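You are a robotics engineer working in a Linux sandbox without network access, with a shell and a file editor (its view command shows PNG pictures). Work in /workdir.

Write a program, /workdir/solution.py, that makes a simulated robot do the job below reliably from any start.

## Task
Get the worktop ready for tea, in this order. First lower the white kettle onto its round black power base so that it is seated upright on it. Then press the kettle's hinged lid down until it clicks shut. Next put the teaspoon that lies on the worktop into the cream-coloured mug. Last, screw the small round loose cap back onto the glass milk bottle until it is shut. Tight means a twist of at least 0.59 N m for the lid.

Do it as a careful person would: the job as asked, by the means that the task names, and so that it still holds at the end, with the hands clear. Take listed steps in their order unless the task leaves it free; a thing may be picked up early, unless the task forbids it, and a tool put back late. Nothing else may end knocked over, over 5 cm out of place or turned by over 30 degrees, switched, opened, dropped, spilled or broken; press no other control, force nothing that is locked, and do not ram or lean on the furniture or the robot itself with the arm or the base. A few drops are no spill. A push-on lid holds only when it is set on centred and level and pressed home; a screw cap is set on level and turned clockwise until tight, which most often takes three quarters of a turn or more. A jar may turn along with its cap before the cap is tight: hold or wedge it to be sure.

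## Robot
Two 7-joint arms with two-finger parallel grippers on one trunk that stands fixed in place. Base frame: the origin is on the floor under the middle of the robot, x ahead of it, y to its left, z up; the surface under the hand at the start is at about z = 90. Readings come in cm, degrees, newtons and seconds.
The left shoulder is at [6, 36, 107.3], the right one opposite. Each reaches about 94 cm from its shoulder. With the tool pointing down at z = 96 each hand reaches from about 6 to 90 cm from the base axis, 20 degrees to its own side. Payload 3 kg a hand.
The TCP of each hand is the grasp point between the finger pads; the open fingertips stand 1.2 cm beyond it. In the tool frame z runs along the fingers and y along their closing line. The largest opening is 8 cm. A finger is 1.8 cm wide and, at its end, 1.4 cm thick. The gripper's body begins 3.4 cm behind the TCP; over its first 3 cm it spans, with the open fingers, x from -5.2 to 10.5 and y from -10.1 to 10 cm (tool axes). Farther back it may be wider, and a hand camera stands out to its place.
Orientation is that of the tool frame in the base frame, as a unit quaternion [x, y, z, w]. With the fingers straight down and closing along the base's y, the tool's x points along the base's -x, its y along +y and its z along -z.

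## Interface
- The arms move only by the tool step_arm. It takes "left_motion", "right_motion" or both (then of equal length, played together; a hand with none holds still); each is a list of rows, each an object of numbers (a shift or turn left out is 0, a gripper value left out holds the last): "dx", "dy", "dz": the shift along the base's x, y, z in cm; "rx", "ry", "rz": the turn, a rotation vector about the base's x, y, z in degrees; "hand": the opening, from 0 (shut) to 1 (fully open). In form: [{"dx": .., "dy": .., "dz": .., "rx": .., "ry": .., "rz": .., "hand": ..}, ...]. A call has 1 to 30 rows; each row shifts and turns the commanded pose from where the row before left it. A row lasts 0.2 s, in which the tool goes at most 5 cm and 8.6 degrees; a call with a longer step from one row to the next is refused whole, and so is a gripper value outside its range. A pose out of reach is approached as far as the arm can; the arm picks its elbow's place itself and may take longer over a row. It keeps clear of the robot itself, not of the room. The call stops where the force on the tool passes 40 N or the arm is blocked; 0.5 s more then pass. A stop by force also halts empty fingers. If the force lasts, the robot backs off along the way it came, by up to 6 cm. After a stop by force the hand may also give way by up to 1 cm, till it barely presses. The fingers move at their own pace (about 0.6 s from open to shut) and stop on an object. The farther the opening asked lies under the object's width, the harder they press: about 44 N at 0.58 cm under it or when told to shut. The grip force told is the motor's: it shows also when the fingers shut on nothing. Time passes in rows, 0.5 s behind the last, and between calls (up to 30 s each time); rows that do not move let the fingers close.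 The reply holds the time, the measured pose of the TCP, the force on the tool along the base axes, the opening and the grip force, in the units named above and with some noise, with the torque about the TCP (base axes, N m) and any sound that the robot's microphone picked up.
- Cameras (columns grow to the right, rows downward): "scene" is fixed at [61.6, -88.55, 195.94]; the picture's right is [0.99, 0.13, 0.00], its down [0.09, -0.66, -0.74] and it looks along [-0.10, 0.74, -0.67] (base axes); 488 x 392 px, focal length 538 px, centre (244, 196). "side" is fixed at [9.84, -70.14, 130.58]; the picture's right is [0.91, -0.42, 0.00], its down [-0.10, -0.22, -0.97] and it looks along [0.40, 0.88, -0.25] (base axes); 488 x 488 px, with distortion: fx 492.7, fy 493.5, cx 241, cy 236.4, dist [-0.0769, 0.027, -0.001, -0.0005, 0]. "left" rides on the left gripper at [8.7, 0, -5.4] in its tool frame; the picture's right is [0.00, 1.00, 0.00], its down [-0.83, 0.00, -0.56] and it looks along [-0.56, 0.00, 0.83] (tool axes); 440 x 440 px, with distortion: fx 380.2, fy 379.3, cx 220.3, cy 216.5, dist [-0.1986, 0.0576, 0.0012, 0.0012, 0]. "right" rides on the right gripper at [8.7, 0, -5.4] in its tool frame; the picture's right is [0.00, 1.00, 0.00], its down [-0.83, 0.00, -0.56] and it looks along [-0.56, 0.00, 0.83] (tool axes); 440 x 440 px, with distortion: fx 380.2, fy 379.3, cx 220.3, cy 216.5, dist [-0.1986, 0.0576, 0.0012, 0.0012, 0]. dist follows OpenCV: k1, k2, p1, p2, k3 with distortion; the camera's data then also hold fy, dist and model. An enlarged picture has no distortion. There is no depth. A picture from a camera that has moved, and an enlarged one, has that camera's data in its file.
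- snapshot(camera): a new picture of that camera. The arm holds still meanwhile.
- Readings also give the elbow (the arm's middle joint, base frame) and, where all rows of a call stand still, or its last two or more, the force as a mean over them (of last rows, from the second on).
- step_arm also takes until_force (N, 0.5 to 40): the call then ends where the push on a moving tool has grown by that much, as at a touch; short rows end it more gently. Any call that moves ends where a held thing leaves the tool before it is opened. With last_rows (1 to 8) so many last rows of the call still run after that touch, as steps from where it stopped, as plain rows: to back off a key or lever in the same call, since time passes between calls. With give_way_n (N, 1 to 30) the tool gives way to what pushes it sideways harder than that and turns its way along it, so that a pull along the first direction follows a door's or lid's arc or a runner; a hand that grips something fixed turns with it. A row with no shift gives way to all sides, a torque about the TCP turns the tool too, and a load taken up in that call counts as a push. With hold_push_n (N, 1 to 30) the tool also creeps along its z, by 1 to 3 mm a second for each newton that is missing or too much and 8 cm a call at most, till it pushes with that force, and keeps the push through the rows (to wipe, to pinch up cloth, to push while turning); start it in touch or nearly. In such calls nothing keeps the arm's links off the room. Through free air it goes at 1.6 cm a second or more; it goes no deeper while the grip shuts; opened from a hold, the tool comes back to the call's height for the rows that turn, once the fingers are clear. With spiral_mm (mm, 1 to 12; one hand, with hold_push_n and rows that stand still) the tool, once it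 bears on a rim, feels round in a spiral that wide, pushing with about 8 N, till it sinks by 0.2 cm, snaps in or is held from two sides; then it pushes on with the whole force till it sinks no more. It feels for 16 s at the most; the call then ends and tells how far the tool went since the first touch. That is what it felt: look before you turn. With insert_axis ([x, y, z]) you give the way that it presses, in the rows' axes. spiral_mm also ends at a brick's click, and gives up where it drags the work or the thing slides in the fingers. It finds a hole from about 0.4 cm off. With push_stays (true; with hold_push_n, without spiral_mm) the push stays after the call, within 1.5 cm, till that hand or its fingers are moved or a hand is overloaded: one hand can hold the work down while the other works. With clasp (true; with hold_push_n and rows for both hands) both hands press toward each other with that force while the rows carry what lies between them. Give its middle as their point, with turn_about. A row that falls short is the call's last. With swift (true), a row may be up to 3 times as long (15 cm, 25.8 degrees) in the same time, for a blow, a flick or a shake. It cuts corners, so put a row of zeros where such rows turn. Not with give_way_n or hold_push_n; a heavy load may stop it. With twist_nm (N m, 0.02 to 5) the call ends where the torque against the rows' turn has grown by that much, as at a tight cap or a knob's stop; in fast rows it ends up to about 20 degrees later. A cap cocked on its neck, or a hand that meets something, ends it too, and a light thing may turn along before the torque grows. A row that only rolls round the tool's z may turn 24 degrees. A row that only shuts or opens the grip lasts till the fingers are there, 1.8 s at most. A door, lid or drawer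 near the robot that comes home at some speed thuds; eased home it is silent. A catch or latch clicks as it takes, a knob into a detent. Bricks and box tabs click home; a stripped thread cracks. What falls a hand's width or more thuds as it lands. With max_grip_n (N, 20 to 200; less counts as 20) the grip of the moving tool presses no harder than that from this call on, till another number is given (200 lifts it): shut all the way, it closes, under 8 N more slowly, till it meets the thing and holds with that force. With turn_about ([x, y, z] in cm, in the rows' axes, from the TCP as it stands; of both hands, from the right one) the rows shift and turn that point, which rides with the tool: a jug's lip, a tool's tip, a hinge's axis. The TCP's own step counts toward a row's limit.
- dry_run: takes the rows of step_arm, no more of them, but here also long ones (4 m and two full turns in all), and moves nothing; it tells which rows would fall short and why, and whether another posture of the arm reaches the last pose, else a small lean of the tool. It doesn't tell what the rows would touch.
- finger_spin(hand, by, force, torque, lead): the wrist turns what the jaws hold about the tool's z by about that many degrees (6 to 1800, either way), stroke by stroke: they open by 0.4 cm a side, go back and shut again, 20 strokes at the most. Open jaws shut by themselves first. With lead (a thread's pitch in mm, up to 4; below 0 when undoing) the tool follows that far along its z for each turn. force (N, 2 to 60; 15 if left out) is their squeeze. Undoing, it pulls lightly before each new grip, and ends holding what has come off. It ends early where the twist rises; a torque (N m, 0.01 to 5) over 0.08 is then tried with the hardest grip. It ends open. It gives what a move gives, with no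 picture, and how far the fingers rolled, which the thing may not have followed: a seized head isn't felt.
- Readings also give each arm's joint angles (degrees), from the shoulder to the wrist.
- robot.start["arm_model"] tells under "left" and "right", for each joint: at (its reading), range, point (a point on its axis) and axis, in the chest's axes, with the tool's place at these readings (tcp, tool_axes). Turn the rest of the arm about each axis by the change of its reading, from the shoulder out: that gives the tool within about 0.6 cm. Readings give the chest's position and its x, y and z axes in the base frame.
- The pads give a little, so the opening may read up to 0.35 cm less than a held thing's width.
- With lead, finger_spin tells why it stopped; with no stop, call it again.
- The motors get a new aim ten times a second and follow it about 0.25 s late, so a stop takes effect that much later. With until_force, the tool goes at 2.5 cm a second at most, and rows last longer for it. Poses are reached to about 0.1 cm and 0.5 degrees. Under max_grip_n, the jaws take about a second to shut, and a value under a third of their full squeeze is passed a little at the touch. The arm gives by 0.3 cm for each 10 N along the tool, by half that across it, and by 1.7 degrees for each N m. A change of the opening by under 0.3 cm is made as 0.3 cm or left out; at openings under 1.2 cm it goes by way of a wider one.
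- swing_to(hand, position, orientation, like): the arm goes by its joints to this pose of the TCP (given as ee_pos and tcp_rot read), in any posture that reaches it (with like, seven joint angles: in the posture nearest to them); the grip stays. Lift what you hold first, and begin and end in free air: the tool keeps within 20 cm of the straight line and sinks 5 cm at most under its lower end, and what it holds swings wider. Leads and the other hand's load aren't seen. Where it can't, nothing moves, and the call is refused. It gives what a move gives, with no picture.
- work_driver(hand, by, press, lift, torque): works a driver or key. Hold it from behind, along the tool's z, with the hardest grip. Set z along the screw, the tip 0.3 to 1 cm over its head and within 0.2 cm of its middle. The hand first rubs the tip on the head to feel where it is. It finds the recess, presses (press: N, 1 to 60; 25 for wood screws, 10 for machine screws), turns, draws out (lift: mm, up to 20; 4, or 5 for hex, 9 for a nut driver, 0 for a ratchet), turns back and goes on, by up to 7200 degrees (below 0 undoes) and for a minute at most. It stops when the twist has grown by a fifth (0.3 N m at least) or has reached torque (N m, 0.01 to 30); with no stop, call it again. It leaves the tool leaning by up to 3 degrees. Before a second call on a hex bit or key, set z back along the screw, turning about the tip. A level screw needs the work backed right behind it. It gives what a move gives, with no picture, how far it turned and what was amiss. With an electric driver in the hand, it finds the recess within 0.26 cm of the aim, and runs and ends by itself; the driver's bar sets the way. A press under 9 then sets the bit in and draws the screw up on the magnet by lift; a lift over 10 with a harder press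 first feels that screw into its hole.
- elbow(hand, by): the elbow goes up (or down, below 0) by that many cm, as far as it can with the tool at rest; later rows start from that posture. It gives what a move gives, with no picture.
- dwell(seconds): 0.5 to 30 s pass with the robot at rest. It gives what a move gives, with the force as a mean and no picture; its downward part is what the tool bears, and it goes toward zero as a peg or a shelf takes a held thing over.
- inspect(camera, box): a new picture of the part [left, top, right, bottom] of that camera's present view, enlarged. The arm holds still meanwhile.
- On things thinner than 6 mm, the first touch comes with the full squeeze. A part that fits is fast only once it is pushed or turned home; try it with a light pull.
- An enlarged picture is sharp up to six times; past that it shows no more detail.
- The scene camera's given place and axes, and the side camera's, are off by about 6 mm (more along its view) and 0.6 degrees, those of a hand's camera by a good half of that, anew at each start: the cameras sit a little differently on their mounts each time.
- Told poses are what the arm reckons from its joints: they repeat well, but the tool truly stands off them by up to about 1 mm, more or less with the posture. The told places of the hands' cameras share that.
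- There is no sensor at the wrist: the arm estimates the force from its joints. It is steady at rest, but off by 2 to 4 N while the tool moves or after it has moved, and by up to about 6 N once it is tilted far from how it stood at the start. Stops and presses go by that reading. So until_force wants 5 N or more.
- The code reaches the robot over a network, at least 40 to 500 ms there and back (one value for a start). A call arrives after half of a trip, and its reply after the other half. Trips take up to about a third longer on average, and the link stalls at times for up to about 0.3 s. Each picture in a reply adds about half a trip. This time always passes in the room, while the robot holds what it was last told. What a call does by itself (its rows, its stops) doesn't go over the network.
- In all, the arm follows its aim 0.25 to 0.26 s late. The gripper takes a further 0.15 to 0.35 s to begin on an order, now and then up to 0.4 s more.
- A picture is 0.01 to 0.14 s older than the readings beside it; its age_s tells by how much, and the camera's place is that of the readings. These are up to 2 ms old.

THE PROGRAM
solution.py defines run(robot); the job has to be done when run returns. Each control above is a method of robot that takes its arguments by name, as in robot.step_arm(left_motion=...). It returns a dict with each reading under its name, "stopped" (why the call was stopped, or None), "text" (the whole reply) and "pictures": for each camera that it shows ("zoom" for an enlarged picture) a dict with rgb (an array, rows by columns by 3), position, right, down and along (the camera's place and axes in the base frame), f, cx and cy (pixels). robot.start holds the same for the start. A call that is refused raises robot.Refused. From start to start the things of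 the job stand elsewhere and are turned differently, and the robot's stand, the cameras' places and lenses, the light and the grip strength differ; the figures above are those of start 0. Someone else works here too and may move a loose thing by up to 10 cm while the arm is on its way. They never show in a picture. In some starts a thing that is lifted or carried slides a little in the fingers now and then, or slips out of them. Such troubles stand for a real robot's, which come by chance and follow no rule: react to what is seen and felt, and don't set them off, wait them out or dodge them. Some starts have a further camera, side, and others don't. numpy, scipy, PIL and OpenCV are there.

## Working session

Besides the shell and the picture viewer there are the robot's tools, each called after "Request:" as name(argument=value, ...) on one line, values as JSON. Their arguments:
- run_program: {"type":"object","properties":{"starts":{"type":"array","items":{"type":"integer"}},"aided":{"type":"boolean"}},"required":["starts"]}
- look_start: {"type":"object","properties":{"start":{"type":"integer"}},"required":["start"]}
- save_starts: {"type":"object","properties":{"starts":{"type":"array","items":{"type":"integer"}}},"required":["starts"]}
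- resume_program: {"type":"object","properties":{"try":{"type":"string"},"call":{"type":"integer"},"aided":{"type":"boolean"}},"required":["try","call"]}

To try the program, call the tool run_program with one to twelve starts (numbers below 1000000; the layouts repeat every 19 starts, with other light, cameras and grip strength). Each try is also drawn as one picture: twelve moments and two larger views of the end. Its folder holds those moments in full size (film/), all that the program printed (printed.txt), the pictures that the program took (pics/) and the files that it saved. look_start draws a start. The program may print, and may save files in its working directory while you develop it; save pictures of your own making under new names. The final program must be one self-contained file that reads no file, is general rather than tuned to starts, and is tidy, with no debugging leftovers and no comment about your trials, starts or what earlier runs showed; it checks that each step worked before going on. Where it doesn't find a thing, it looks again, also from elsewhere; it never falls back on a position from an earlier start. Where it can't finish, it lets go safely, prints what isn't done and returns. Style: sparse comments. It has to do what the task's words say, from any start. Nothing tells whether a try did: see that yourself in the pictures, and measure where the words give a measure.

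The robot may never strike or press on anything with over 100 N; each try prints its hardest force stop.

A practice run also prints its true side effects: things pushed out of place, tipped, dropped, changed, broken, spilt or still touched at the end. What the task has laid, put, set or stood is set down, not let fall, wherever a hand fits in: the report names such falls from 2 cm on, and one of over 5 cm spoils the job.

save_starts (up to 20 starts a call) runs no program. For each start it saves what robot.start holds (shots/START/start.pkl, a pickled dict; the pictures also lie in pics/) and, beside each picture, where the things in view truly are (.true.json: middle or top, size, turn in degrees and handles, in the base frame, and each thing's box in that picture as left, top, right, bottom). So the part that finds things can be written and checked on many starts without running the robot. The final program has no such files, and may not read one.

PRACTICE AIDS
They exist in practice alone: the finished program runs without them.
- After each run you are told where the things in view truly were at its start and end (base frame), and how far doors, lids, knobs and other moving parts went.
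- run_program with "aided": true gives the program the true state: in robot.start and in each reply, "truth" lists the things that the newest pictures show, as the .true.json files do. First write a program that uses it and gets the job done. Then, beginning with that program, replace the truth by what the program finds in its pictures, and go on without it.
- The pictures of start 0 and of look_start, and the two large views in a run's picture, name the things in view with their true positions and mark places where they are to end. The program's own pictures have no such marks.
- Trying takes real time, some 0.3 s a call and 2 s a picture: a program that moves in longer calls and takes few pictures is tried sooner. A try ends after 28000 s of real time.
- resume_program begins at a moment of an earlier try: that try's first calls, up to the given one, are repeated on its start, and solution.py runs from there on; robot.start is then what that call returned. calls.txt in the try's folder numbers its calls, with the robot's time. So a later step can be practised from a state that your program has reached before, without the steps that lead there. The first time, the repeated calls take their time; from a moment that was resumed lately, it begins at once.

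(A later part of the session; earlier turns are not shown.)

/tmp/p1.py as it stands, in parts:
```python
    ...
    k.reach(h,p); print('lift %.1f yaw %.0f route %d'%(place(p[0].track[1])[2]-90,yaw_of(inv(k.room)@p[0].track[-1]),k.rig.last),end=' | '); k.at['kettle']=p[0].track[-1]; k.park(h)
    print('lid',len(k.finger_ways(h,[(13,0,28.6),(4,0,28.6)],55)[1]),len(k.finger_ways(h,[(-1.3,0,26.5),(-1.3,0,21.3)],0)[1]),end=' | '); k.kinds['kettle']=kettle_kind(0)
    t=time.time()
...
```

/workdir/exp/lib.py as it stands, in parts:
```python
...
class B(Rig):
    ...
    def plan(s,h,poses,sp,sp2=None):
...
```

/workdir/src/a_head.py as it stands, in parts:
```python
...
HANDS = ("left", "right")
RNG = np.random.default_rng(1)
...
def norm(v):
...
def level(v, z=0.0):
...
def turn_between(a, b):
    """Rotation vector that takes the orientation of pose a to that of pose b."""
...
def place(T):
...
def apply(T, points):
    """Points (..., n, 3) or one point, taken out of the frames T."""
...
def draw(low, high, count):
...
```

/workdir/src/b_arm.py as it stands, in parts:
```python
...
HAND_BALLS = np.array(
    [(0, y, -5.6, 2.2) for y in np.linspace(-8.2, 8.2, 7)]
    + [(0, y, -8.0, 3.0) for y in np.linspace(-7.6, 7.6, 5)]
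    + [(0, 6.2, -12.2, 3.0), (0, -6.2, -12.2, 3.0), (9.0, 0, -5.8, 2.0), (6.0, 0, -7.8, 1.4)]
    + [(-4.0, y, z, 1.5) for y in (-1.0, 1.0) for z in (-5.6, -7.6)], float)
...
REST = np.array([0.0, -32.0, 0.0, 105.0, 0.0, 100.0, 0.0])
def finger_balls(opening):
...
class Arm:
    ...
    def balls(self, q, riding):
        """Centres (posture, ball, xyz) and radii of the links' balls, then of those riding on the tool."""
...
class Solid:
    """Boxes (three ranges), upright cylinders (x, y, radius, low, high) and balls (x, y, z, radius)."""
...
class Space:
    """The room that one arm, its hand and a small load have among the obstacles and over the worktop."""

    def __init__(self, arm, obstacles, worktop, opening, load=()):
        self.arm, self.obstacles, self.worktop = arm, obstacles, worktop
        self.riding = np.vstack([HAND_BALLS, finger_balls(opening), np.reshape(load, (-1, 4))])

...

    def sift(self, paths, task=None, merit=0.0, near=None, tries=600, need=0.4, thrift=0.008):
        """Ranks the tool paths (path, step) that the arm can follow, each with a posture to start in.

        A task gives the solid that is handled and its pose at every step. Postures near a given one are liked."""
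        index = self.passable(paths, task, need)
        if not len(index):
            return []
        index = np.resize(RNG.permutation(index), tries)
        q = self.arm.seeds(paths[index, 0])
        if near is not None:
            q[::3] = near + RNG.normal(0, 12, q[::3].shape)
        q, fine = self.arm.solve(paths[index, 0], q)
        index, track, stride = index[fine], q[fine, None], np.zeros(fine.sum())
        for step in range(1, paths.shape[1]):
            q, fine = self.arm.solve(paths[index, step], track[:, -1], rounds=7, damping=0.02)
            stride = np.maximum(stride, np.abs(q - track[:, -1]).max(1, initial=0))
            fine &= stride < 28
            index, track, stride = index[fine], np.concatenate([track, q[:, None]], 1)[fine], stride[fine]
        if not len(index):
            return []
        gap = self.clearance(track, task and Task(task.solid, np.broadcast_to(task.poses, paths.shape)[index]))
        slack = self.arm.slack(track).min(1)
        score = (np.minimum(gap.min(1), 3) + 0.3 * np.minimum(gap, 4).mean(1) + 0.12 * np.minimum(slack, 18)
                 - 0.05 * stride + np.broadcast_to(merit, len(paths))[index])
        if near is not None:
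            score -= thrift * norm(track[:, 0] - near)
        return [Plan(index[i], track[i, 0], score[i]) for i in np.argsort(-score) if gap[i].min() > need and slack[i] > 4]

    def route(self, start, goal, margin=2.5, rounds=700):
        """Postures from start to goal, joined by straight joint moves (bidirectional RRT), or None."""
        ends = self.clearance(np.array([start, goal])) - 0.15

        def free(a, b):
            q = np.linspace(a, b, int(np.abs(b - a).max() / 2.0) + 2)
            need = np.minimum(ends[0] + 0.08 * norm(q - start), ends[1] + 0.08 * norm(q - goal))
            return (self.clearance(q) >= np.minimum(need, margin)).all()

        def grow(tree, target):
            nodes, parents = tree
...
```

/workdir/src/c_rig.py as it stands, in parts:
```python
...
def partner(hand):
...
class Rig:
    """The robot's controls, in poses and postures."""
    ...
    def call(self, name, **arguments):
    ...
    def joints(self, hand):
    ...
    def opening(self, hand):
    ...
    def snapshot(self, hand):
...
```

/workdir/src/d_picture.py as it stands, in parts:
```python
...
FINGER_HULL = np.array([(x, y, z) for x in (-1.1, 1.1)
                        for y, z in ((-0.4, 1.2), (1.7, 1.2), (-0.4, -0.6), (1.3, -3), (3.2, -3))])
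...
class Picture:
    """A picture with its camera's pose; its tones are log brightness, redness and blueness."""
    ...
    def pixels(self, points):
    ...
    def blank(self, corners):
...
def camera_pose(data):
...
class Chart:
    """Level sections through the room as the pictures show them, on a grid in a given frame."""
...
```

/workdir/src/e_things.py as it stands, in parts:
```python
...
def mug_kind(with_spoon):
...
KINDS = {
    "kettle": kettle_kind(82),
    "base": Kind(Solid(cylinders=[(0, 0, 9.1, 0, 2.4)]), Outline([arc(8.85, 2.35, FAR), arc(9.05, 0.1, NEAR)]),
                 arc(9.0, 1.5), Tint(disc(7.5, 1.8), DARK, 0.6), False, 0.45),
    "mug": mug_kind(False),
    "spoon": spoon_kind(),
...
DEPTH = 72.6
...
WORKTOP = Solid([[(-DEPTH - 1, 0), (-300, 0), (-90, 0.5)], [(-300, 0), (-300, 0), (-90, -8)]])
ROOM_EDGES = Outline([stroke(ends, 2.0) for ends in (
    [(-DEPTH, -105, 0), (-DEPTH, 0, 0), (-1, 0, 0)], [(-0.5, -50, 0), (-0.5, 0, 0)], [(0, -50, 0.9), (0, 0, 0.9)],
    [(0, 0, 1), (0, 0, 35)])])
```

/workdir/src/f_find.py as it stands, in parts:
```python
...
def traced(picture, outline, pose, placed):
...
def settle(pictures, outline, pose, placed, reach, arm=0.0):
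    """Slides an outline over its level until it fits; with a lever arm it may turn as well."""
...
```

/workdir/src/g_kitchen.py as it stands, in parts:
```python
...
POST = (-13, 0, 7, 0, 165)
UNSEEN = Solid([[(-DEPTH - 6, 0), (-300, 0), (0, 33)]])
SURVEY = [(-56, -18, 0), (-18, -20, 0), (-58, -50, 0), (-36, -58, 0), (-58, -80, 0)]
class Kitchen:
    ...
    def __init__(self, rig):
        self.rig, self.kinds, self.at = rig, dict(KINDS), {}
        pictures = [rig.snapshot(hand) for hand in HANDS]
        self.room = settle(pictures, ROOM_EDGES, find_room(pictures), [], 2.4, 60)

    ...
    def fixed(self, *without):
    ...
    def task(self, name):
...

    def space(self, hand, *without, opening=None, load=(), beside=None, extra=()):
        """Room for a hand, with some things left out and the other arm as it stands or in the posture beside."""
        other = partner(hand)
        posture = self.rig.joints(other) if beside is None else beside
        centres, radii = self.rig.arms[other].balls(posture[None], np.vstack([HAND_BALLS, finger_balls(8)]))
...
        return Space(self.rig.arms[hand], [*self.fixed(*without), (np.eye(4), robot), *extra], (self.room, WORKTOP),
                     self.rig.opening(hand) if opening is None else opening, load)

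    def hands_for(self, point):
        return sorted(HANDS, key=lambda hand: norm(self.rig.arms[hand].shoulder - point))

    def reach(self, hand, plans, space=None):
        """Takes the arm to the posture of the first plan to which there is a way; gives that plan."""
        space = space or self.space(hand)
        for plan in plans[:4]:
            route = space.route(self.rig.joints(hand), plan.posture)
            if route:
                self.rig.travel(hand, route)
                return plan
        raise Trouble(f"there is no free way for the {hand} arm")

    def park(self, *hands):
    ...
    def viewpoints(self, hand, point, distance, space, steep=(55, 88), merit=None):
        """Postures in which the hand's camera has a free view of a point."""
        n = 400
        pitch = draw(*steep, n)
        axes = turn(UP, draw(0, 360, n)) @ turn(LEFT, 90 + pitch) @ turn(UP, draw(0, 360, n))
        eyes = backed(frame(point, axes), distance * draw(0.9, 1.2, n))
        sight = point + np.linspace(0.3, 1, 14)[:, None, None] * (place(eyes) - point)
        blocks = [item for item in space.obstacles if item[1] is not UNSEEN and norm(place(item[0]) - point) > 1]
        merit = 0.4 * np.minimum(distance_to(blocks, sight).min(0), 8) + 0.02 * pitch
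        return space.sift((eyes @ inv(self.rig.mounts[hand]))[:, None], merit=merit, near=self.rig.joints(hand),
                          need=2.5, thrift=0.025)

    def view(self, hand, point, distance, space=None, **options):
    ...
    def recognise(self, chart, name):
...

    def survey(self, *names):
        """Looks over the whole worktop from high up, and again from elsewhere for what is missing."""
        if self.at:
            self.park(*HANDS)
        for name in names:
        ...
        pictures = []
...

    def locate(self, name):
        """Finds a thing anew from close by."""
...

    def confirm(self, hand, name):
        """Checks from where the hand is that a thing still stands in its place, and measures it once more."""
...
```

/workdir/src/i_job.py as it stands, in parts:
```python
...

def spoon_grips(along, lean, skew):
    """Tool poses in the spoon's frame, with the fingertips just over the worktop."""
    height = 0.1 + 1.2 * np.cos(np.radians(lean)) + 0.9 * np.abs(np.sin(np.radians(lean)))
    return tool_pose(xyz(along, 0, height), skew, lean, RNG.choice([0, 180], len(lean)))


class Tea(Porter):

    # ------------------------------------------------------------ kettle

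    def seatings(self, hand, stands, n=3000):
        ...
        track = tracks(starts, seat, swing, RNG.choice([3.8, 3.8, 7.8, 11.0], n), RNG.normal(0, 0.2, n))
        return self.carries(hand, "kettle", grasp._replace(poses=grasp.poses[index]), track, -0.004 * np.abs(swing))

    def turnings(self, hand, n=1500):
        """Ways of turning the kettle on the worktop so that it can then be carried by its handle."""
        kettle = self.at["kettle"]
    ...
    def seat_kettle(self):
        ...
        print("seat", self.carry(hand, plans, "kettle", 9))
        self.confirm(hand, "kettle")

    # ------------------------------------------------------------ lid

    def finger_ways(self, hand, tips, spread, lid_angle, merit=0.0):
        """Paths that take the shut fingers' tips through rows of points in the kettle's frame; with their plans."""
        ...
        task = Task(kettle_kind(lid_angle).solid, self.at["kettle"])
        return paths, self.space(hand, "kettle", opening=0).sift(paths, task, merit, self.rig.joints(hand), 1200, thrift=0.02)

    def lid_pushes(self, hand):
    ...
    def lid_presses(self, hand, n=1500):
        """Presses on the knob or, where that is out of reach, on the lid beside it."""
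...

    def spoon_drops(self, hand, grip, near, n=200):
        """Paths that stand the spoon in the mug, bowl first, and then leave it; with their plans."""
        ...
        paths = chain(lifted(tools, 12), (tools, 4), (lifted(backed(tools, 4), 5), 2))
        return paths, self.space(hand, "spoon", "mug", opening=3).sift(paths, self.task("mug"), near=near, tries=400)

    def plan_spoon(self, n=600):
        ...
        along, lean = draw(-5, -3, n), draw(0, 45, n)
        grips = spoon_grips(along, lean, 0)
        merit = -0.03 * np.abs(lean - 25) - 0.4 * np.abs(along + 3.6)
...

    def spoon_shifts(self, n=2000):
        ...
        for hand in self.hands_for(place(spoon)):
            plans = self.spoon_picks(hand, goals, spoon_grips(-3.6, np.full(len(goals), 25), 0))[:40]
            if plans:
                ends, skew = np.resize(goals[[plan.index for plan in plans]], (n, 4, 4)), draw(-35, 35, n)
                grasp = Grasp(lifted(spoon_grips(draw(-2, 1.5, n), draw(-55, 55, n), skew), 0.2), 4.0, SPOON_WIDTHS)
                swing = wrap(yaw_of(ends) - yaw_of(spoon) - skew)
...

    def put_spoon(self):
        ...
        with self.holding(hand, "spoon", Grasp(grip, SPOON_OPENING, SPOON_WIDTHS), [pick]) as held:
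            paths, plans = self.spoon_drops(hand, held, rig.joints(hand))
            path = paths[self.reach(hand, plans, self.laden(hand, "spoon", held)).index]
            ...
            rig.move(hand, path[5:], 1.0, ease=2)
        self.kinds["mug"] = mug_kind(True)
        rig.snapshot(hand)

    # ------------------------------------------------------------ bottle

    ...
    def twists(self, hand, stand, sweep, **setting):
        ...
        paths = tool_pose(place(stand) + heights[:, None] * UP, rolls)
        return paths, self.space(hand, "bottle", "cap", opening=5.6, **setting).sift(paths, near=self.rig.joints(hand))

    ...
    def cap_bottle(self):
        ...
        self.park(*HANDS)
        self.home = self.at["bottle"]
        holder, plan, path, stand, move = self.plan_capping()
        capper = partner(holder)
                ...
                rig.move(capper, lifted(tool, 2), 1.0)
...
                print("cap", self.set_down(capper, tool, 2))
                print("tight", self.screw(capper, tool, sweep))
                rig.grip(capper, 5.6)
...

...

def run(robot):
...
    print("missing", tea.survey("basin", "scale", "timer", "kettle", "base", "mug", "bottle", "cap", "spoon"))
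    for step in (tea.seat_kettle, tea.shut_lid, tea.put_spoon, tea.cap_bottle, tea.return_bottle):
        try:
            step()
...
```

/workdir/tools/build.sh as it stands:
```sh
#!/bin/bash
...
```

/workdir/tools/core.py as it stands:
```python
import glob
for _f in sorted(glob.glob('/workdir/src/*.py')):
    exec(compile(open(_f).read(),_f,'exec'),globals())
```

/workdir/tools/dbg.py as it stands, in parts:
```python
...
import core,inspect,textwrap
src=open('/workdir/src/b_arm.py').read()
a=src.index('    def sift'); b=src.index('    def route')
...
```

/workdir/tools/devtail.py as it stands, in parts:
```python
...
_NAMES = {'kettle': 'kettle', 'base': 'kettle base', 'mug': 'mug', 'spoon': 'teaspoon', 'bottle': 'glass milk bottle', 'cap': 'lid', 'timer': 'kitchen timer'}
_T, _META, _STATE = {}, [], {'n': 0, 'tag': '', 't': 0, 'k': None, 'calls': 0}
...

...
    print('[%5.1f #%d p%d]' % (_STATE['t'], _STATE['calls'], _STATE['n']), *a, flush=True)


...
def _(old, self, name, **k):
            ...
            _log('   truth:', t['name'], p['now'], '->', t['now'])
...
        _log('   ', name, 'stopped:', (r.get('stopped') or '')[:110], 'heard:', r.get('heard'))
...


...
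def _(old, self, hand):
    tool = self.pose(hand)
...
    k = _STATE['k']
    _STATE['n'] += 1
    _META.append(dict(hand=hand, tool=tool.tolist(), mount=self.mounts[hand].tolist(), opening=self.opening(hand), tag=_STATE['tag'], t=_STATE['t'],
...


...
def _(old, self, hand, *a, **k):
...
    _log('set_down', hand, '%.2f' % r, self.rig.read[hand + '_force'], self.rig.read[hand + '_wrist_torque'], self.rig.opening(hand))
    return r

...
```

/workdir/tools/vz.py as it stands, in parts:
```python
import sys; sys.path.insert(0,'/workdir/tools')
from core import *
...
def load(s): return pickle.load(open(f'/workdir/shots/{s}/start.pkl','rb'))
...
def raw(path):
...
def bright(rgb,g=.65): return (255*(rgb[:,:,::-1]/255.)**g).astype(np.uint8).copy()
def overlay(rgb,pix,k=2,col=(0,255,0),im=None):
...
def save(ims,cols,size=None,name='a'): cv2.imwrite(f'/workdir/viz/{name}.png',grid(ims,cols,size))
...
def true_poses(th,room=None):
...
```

View /workdir/runs/017_start0/film.png

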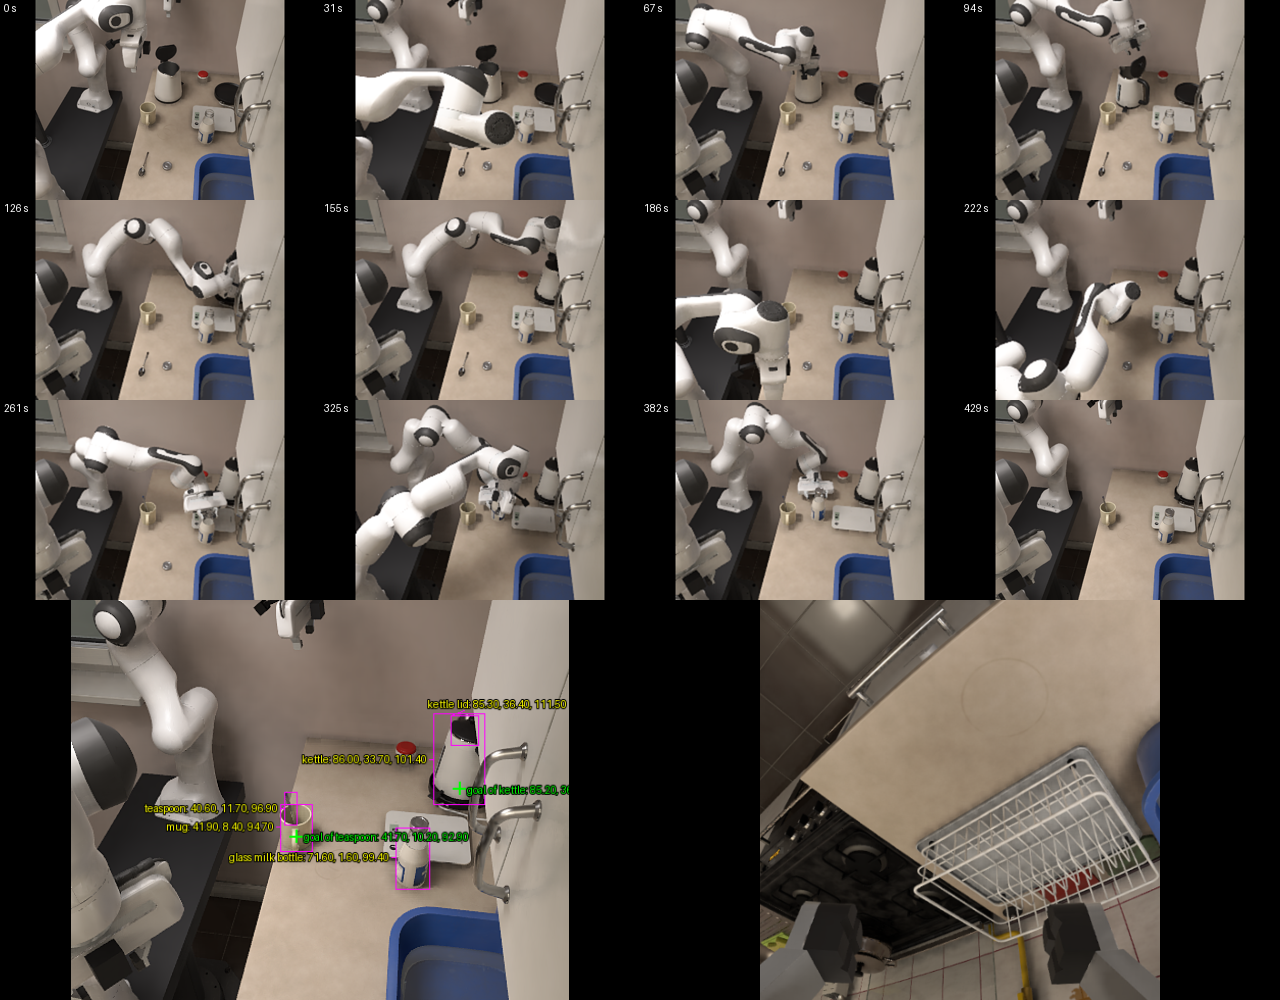

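```bash
cd /workdir; cat > tools/rv.py <<'E'
import sys; sys.path.insert(0,'/workdir/tools')
from vz import *
import os
def run_dir(r): return glob.glob(f'/workdir/runs/{int(r):03d}_*')[0]
class Run:
    def __init__(s,r):
        s.dir=run_dir(r); s.meta=json.load(open(s.dir+'/meta.json')); s.start=int(s.dir.split('start')[1])
        s.files=sorted(f for f in glob.glob(s.dir+'/pics/*.png') if not os.path.basename(f).startswith('000_'))[-len(s.meta):]
        s.room=np.array(s.meta[-1]['room']) if s.meta[-1]['room'] else None
    def pic(s,i):
        m=s.meta[i]; d=raw(s.files[i]); T=np.array(m['tool']); p=Picture(d,T@np.array(m['mount'])); p.rgb=d['rgb']; p.data=d; p.tool=T
        for side in(-1,1): p.blank(apply(T,(FINGER_HULL+[0,m['opening']/2,0])*[1,side,1]))
        return p
    def things(s,i):
        th={}
        for m in s.meta[:i+1]:
            for t in m['truth'] or []: th[t['name']]=t
        return th
    def truth(s,i): return true_poses(s.things(i))
    def at(s,i): return {n:np.array(v) for n,v in s.meta[i]['at'].items()}
    def tagged(s,t): return [i for i,m in enumerate(s.meta) if m['tag']==t]
def show(p,items,k=1,label=''):
    im=cv2.resize(bright(p.rgb),None,fx=k,fy=k,interpolation=cv2.INTER_CUBIC)
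    for kind,pose in items:
        pts,_=traced(p,kind.outline,pose,[(pose,kind.solid)]); overlay(None,p.pixels(apply(pose,pts)),k,im=im)
    cv2.putText(im,label,(4,16),0,0.55,(0,255,255),1); return im
E
cat > /tmp/v.py <<'E'
import sys; sys.path.insert(0,'/workdir/tools')
from rv import *
r=Run(17); ims=[]
for i in (9,11,12,18,19,22,23,25,26,28,29,30):
    p=r.pic(i); tp=r.truth(i); n=r.meta[i]['tag'].split()[-1:] 
    ims.append(show(p,[(KINDS[x],tp[x]) for x in n],1,'%d %s'%(i,r.meta[i]['tag'])))
    E=inv(camera_pose(p.data))@p.pose; print(i,r.meta[i]['hand'],place(E),turn_between(np.eye(4),E))
save(ims,4,380)
E
python3 /tmp/v.py
```

```text
9 left [ 0.59 -0.01  0.13] [-0.2   0.04 -0.04]
11 left [0.44 0.17 0.12] [-0.12  0.03  0.09]
12 left [0.46 0.14 0.02] [-0.08 -0.05 -0.02]
18 right [ 0.24 -0.17  0.27] [-0.04  0.05  0.16]
19 right [ 0.25 -0.15  0.26] [-0.14  0.05  0.15]
22 left [0.58 0.01 0.14] [-0.19  0.06 -0.13]
23 left [ 0.62 -0.02  0.14] [-0.13 -0.1  -0.03]
25 right [ 0.34 -0.17  0.18] [ 0.04 -0.04  0.17]
26 right [ 0.23 -0.24  0.2 ] [-0.05 -0.16  0.05]
28 right [ 0.23 -0.18  0.18] [-0.05 -0.    0.13]
29 right [ 0.32 -0.18  0.23] [-0.03 -0.03  0.24]
30 left [ 0.53 -0.09  0.21] [-0.31  0.37 -0.42]
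```

View /workdir/viz/a.png

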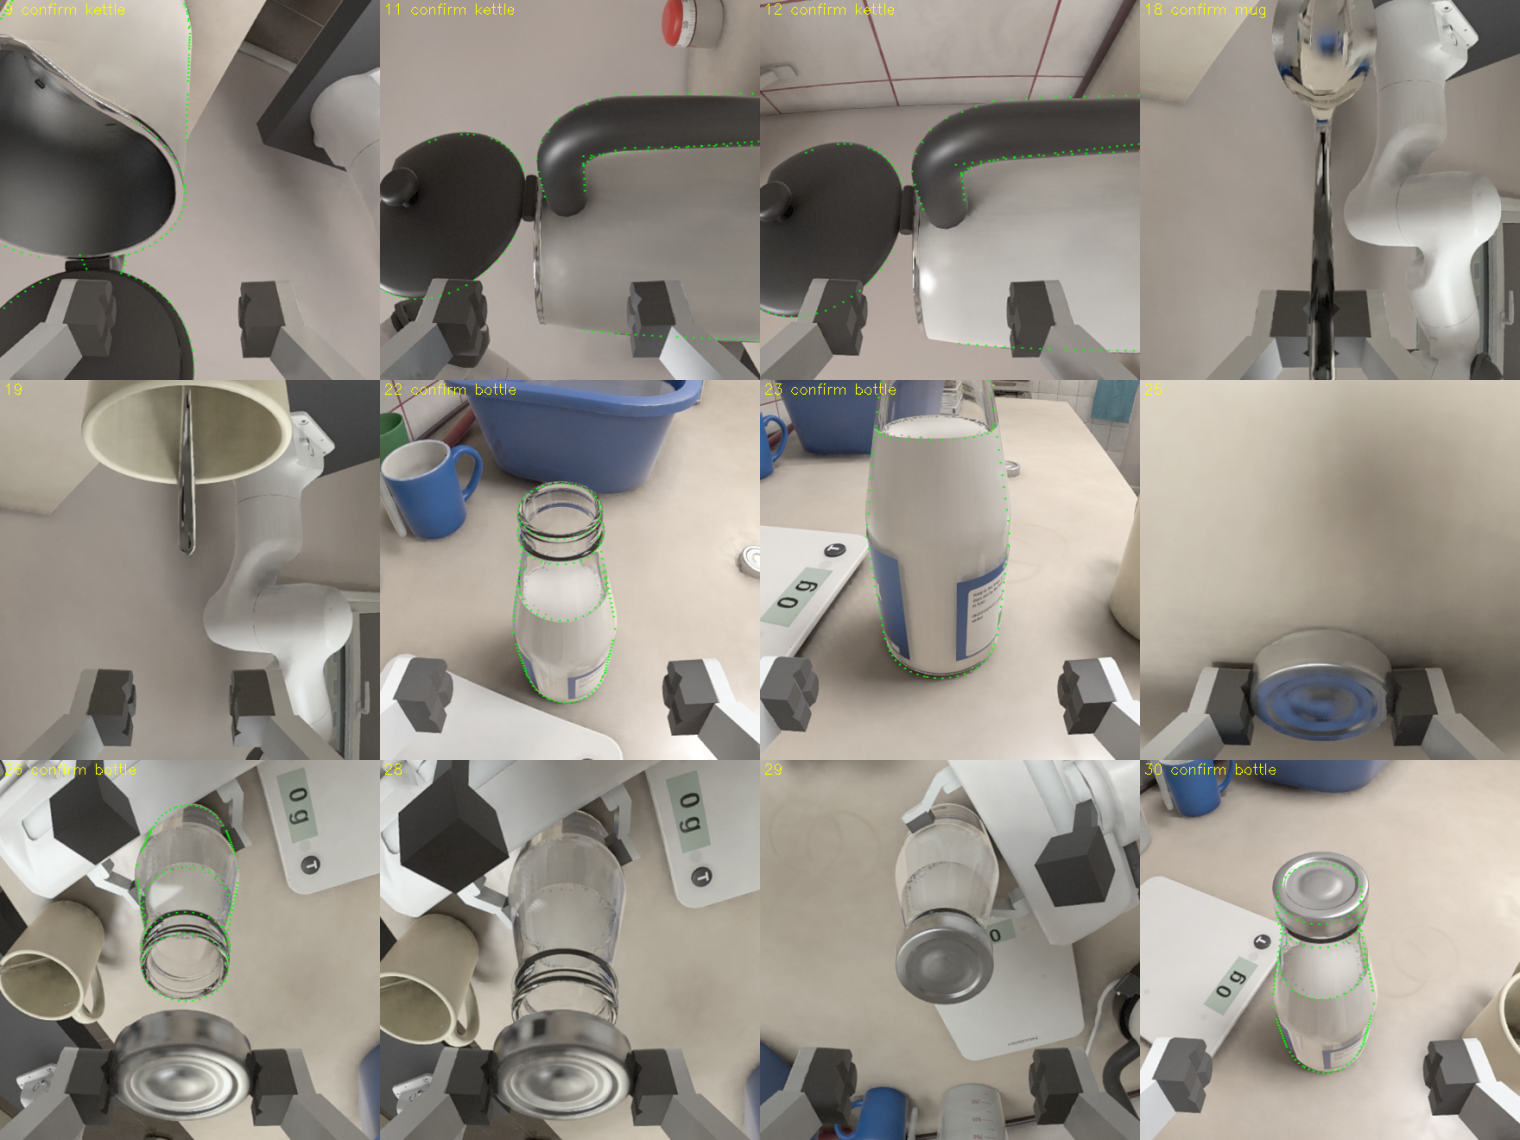

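```bash
cd /workdir; head -c 400 runs/017_start0/pics/001_left.json; echo; python3 - <<'E'
s=open('/workdir/src/c_rig.py').read()
s=s.replace('''        tool = self.pose(hand)
        picture =''','''        self.call("dwell", seconds=0.5)
        tool = self.pose(hand)
        picture =''')
open('/workdir/src/c_rig.py','w').write(s)

s=open('/workdir/src/b_arm.py').read()
s=s.replace('''    def __init__(self, arm, obstacles, worktop, opening, load=()):
        self.arm, self.obstacles, self.worktop = arm, obstacles, worktop''','''    def __init__(self, arm, posture, obstacles, worktop, opening, load=()):
        self.arm, self.posture, self.obstacles, self.worktop = arm, posture, obstacles, worktop''')
s=s.replace("merit=0.0, near=None, tries=600, need=0.4, thrift=0.008):","merit=0.0, tries=600, need=0.4, thrift=0.004):")
s=s.replace("Postures near a given one are liked.","Thrift favours postures near the present one.")
s=s.replace('''        if near is not None:
            q[::3] = near + RNG.normal(0, 12, q[::3].shape)
''','''        q[::4] = self.posture + RNG.normal(0, 12, q[::4].shape)
''')
s=s.replace('''[index])
        if near is not None:
            score -= thrift * norm(track[:, 0] - near)
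''','''[index]
                 - thrift * norm(track[:, 0] - self.posture) - 0.003 * norm(track[:, 0, :5] - REST[:5]))
''')
s=s.replace("def route(self, start, goal, margin=2.5, rounds=700):\n        \"\"\"Postures from start to goal, joined by straight joint moves (bidirectional RRT), or None.\"\"\"\n","def route(self, goal, margin=2.5, rounds=700):\n        \"\"\"Postures that lead to the goal by straight joint moves (bidirectional RRT), or None.\"\"\"\n        start = self.posture\n")
open('/workdir/src/b_arm.py','w').write(s)

s=open('/workdir/src/g_kitchen.py').read()
s=s.replace('''def space(self, hand, *without, opening=None, load=(), beside=None, extra=()):''','''def space(self, hand, *without, opening=None, load=(), posture=None, beside=None, extra=()):''')
a=s.index('        """Room for a hand'); b=s.index('    def hands_for')
s=s[:a]+'''        """Room for a hand, some things left out; by default for the arms and fingers as they stand."""
        rig, other = self.rig, partner(hand)
        beside = rig.joints(other) if beside is None else beside
        centres, radii = rig.arms[other].balls(beside[None], np.vstack([HAND_BALLS, finger_balls(8)]))
        robot = Solid(cylinders=[POST], balls=np.c_[centres[0], radii + 0.5])
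        return Space(rig.arms[hand], rig.joints(hand) if posture is None else posture,
                     [*self.fixed(*without), (np.eye(4), robot), *extra], (self.room, WORKTOP),
                     rig.opening(hand) if opening is None else opening, load)

'''+s[b:]
s=s.replace("space.route(self.rig.joints(hand), plan.posture)","space.route(plan.posture)")
s=s.replace('''merit=merit, near=self.rig.joints(hand),
                          need=2.5, thrift=0.025)''','''merit=merit, need=2.5, thrift=0.02)''')
a=s.index('    def survey'); b=s.index('    def locate')
s=s[:a]+'''    def survey(self):
        """Looks over the whole worktop from high up, and again from elsewhere for what is missing."""
        if self.at:
            self.park(*HANDS)
        pictures, missing = [], self.loose
        for spread in (0, 6, 10):
            for point in apply(self.room, SURVEY + level(RNG.normal(0, spread, (len(SURVEY), 3)))):
                hand = self.hands_for(point)[0]
                with suppress(Trouble):
                    pictures.append(self.view(hand, point, 52, self.space(hand, extra=[(self.room, UNSEEN)])))
            self.room = settle(pictures, ROOM_EDGES, self.room, [], 1.6, 60)
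            chart = Chart(pictures, self.room, (-DEPTH - 8, 6), (-125, 6), 4)
            missing = [name for name in missing if not self.recognise(chart, name)]
            if not missing:
                break
        self.park(*HANDS)

'''+s[b:]
s=s.replace('''        pictures = [rig.snapshot(hand) for hand in HANDS]
''','''        self.loose = ["basin", "scale", "timer", "kettle", "base", "mug", "bottle", "cap", "spoon"]
        pictures = [rig.snapshot(hand) for hand in HANDS]
''')
open('/workdir/src/g_kitchen.py','w').write(s)

s=open('/workdir/src/i_job.py').read()
s=s.replace("merit, self.rig.joints(hand), 1200, thrift=0.02)","merit, 1200, thrift=0.02)")
s=s.replace('''self.space(hand, "spoon", "mug", opening=3).sift(paths, self.task("mug"), near=near, tries=400)''','''self.space(hand, "spoon", "mug", opening=3, posture=posture).sift(paths, self.task("mug"), thrift=0.01)''')
s=s.replace("def spoon_drops(self, hand, grip, near, n=200)","def spoon_drops(self, hand, grip, posture=None, n=200)")
s=s.replace("self.spoon_drops(hand, held, rig.joints(hand))","self.spoon_drops(hand, held)")
s=s.replace(".sift(paths, near=self.rig.joints(hand))",".sift(paths, thrift=0.008)")
s=s.replace("def spoon_grips(along, lean, skew):","def spoon_grips(along, lean, skew=0, roll=180):").replace("skew, lean, RNG.choice([0, 180], len(lean)))","skew, lean, roll)")
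s=s.replace("spoon_grips(along, lean, 0)","spoon_grips(along, lean)").replace("spoon_grips(-3.6, np.full(len(goals), 25), 0)","spoon_grips(-3.6, 25)")
s=s.replace("spoon_grips(draw(-2, 1.5, n), draw(-55, 55, n), skew)","spoon_grips(draw(-2, 1.5, n), draw(-55, 55, n), skew, RNG.choice([0, 180], n))")
s=s.replace('''        self.confirm(hand, "kettle")

''','''        self.confirm(hand, "kettle")
        self.loose = [name for name in self.loose if name not in ("kettle", "base")]

''')
s=s.replace('''        self.kinds["mug"] = mug_kind(True)
        rig.snapshot(hand)
''','''        self.kinds["mug"] = mug_kind(True)
        self.loose.remove("spoon")
        rig.snapshot(hand)
''')
s=s.replace('''            rig.snapshot(capper)
            self.park(capper)
''','''            self.loose.remove("cap")
            rig.snapshot(capper)
            self.park(capper)
''')
s=s.replace("        self.home = self.at[\"bottle\"]\n","        if self.home is None:\n            self.home = self.at[\"bottle\"]\n")
s=s.replace("class Tea(Porter):\n","class Tea(Porter):\n    home = None\n")
a=s.index('def run(robot)')
s=s[:a]+'''def run(robot):
    tea = Tea(Rig(robot))
    steps = [(tea.seat_kettle, True), (tea.shut_lid, False), (tea.put_spoon, True), (tea.cap_bottle, True), (tea.return_bottle, False)]
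    for step, look_first in steps:
        for attempt in range(3):
            try:
                if look_first or attempt:
                    tea.survey()
                step()
                break
            except Trouble as trouble:
                print("TROUBLE", step.__name__, trouble)
    tea.park(*HANDS)
'''
open('/workdir/src/i_job.py','w').write(s)

s=open('/workdir/tools/devtail.py').read()
s=s.replace("def _log(*a):\n    print(","_out, _print = open('log.txt', 'w'), print\n\n\ndef print(*a, **k):\n    _print(*a, file=_out, flush=True)\n\n\ndef _log(*a):\n    print(")
s=s.replace("        _T[t['name']] = t\n    if r.get('stopped')","        if p and t['name'] in _NAMES.values() and norm(np.subtract(t.get('centre', t.get('top')), p.get('centre', p.get('top')))) > 1 and name == 'snapshot':\n            _log('   truth: moved', t['name'], p.get('centre', p.get('top')), '->', t.get('centre', t.get('top')), t.get('yaw'), t.get('tilt'))\n        _T[t['name']] = t\n    if r.get('stopped')")
s=s.replace("    if r.get('stopped') or r.get('heard'):","    if (r.get('stopped') and not (k.get('until_force') and 'as much as was asked' in r['stopped'] and len(_STATE.get('down', '')))) or r.get('heard'):")
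s=s.replace("    r = old(self, hand, *a, **k)\n    _log('set_down'","    _STATE['down'] = 'x'\n    r = old(self, hand, *a, **k)\n    _STATE['down'] = ''\n    _log('set_down'")
s=s.replace("    tool = self.pose(hand)\n    p = old(self, hand)\n","    p = old(self, hand)\n    tool = self.pose(hand)\n")
open('/workdir/tools/devtail.py','w').write(s)
s=open('/tmp/p1.py').read()
s=s.replace("print('lid',len(k.finger_ways(h,[(13,0,28.6),(4,0,28.6)],55)[1]),len(k.finger_ways(h,[(-1.3,0,26.5),(-1.3,0,21.3)],0)[1]),end=' | ')","print('lid',len(k.lid_pushes(h)[1]),len(k.lid_presses(h)[1]),end=' | ')")
open('/tmp/p1.py','w').write(s)
E
export OMP_NUM_THREADS=1 OPENBLAS_NUM_THREADS=1; (python3 /tmp/p1.py 1 2 4 5 7 9 > /tmp/o1 2>&1 &  python3 /tmp/p1.py 10 12 14 15 16 18 > /tmp/o2 2>&1; wait); cat /tmp/o1 /tmp/o2 | sed 's/park.*lift/lift/'; tools/build.sh truth
```

```text
{"position": [39.86, 39.78, 143.24], "right": [0.0017, 1.0, -0.0005], "down": [0.8263, -0.0011, 0.5632], "along": [0.5632, -0.0014, -0.8263], "f": 380.2, "cx": 220.3, "cy": 216.5, "fy": 379.3, "dist": [-0.1986, 0.0576, 0.0012, 0.0012, 0], "model": "radial", "age_s": 0.115}
1 lift 3.8 yaw -94 route 4 | lid 363 173 | spoon right lean 25 5.6 4.5s | cap left 2.6 [-56. -51.] ('left', 805, 4) 2.8s
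2 lift 3.8 yaw -88 route 4 | lid 591 412 | spoon right lean 3 3.9 5.0s | cap left 2.0 [-63. -87.] ('right', 155, 6) 4.9s
4 lift 3.8 yaw -92 route 3 | lid 423 324 | spoon right lean 4 4.0 5.1s | cap right 2.1 [-63. -37.] ('left', 170, 5) 3.8s
5 lift 3.8 yaw 145 route 3 | lid 501 628 | spoon left lean 26 5.6 4.3s | cap right 1.8 [-66. -97.] ('left', 255, 6) 2.3s
7 lift 7.8 yaw -159 route 3 | lid 140 7 | SHIFT right 620 6.7 spoon right lean 24 5.7 4.9s | cap left 5.6 [-40. -65.] False 1.1s
9 lift 7.8 yaw 175 route 2 | lid 258 61 | spoon right lean 34 4.6 5.4s | cap left 2.3 [-60. -41.] ('left', 598, 5) 3.1s
10 lift 7.8 yaw 171 route 2 | lid 281 61 | spoon left lean 27 5.5 4.8s | cap left 2.4 [-65. -61.] ('right', 577, 7) 3.4s
12 lift 3.8 yaw -88 route 4 | lid 104 128 | spoon right lean 24 3.7 4.8s | cap left 2.6 [-61. -54.] ('left', 381, 5) 2.6s
14 lift 7.8 yaw -78 route 6 | lid 273 228 | SHIFT right 634 6.6 spoon right lean 26 5.7 7.5s | cap left 2.5 [-63. -45.] ('left', 249, 4) 2.4s
15 lift 3.8 yaw -88 route 2 | lid 772 491 | spoon left lean 29 3.0 2.8s | cap right 2.1 [-64. -97.] ('left', 509, 6) 3.5s
16 lift 3.8 yaw -73 route 3 | lid 380 309 | spoon left lean 3 2.7 5.5s | cap right 1.4 [-54. -38.] ('left', 261, 5) 2.9s
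18 lift 11.0 yaw -106 route 2 | lid 253 238 | spoon left lean 12 4.8 3.4s | cap left 6.5 [-64. -54.] False 1.3s
1706 solution.py
```

```bash
cd /workdir; ls; wc -l src/*.py tools/*; ls runs | tail -5; cat tools/build.sh
```

```text
exp
old
pics
runs
shots
solution.py
src
start0
tools
viz
    161 src/a_head.py
    260 src/b_arm.py
     91 src/c_rig.py
    132 src/d_picture.py
    136 src/e_things.py
    131 src/f_find.py
    120 src/g_kitchen.py
    171 src/h_carry.py
    322 src/i_job.py
      0 tools/__pycache__
      6 tools/build.sh
     45 tools/cam.py
      3 tools/core.py
      3 tools/core1.py
     10 tools/dbg.py
    181 tools/devtail.py
     16 tools/fake.py
     53 tools/fing.py
     14 tools/grid.py
     15 tools/mont.py
     12 tools/room.py
     26 tools/rv.py
     47 tools/scan1.py
     30 tools/scan2.py
      9 tools/summ.py
     54 tools/vz.py
   2048 total
013_start18
014_start18
015_start7
016_start0
017_start0
#!/bin/bash
# build.sh final | dev | truth
cd /workdir; cat src/*.py > solution.py
if [ "$1" != final ]; then cat tools/devtail.py >> solution.py; echo "OVERRIDE = $([ "$1" = truth ] && echo True || echo False)" >> solution.py; fi
[ -n "$2" ] && cat $2 >> solution.py
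python3 -c "import ast;ast.parse(open('solution.py').read())" && wc -l solution.pywc: tools/__pycache__: Is a directory
```

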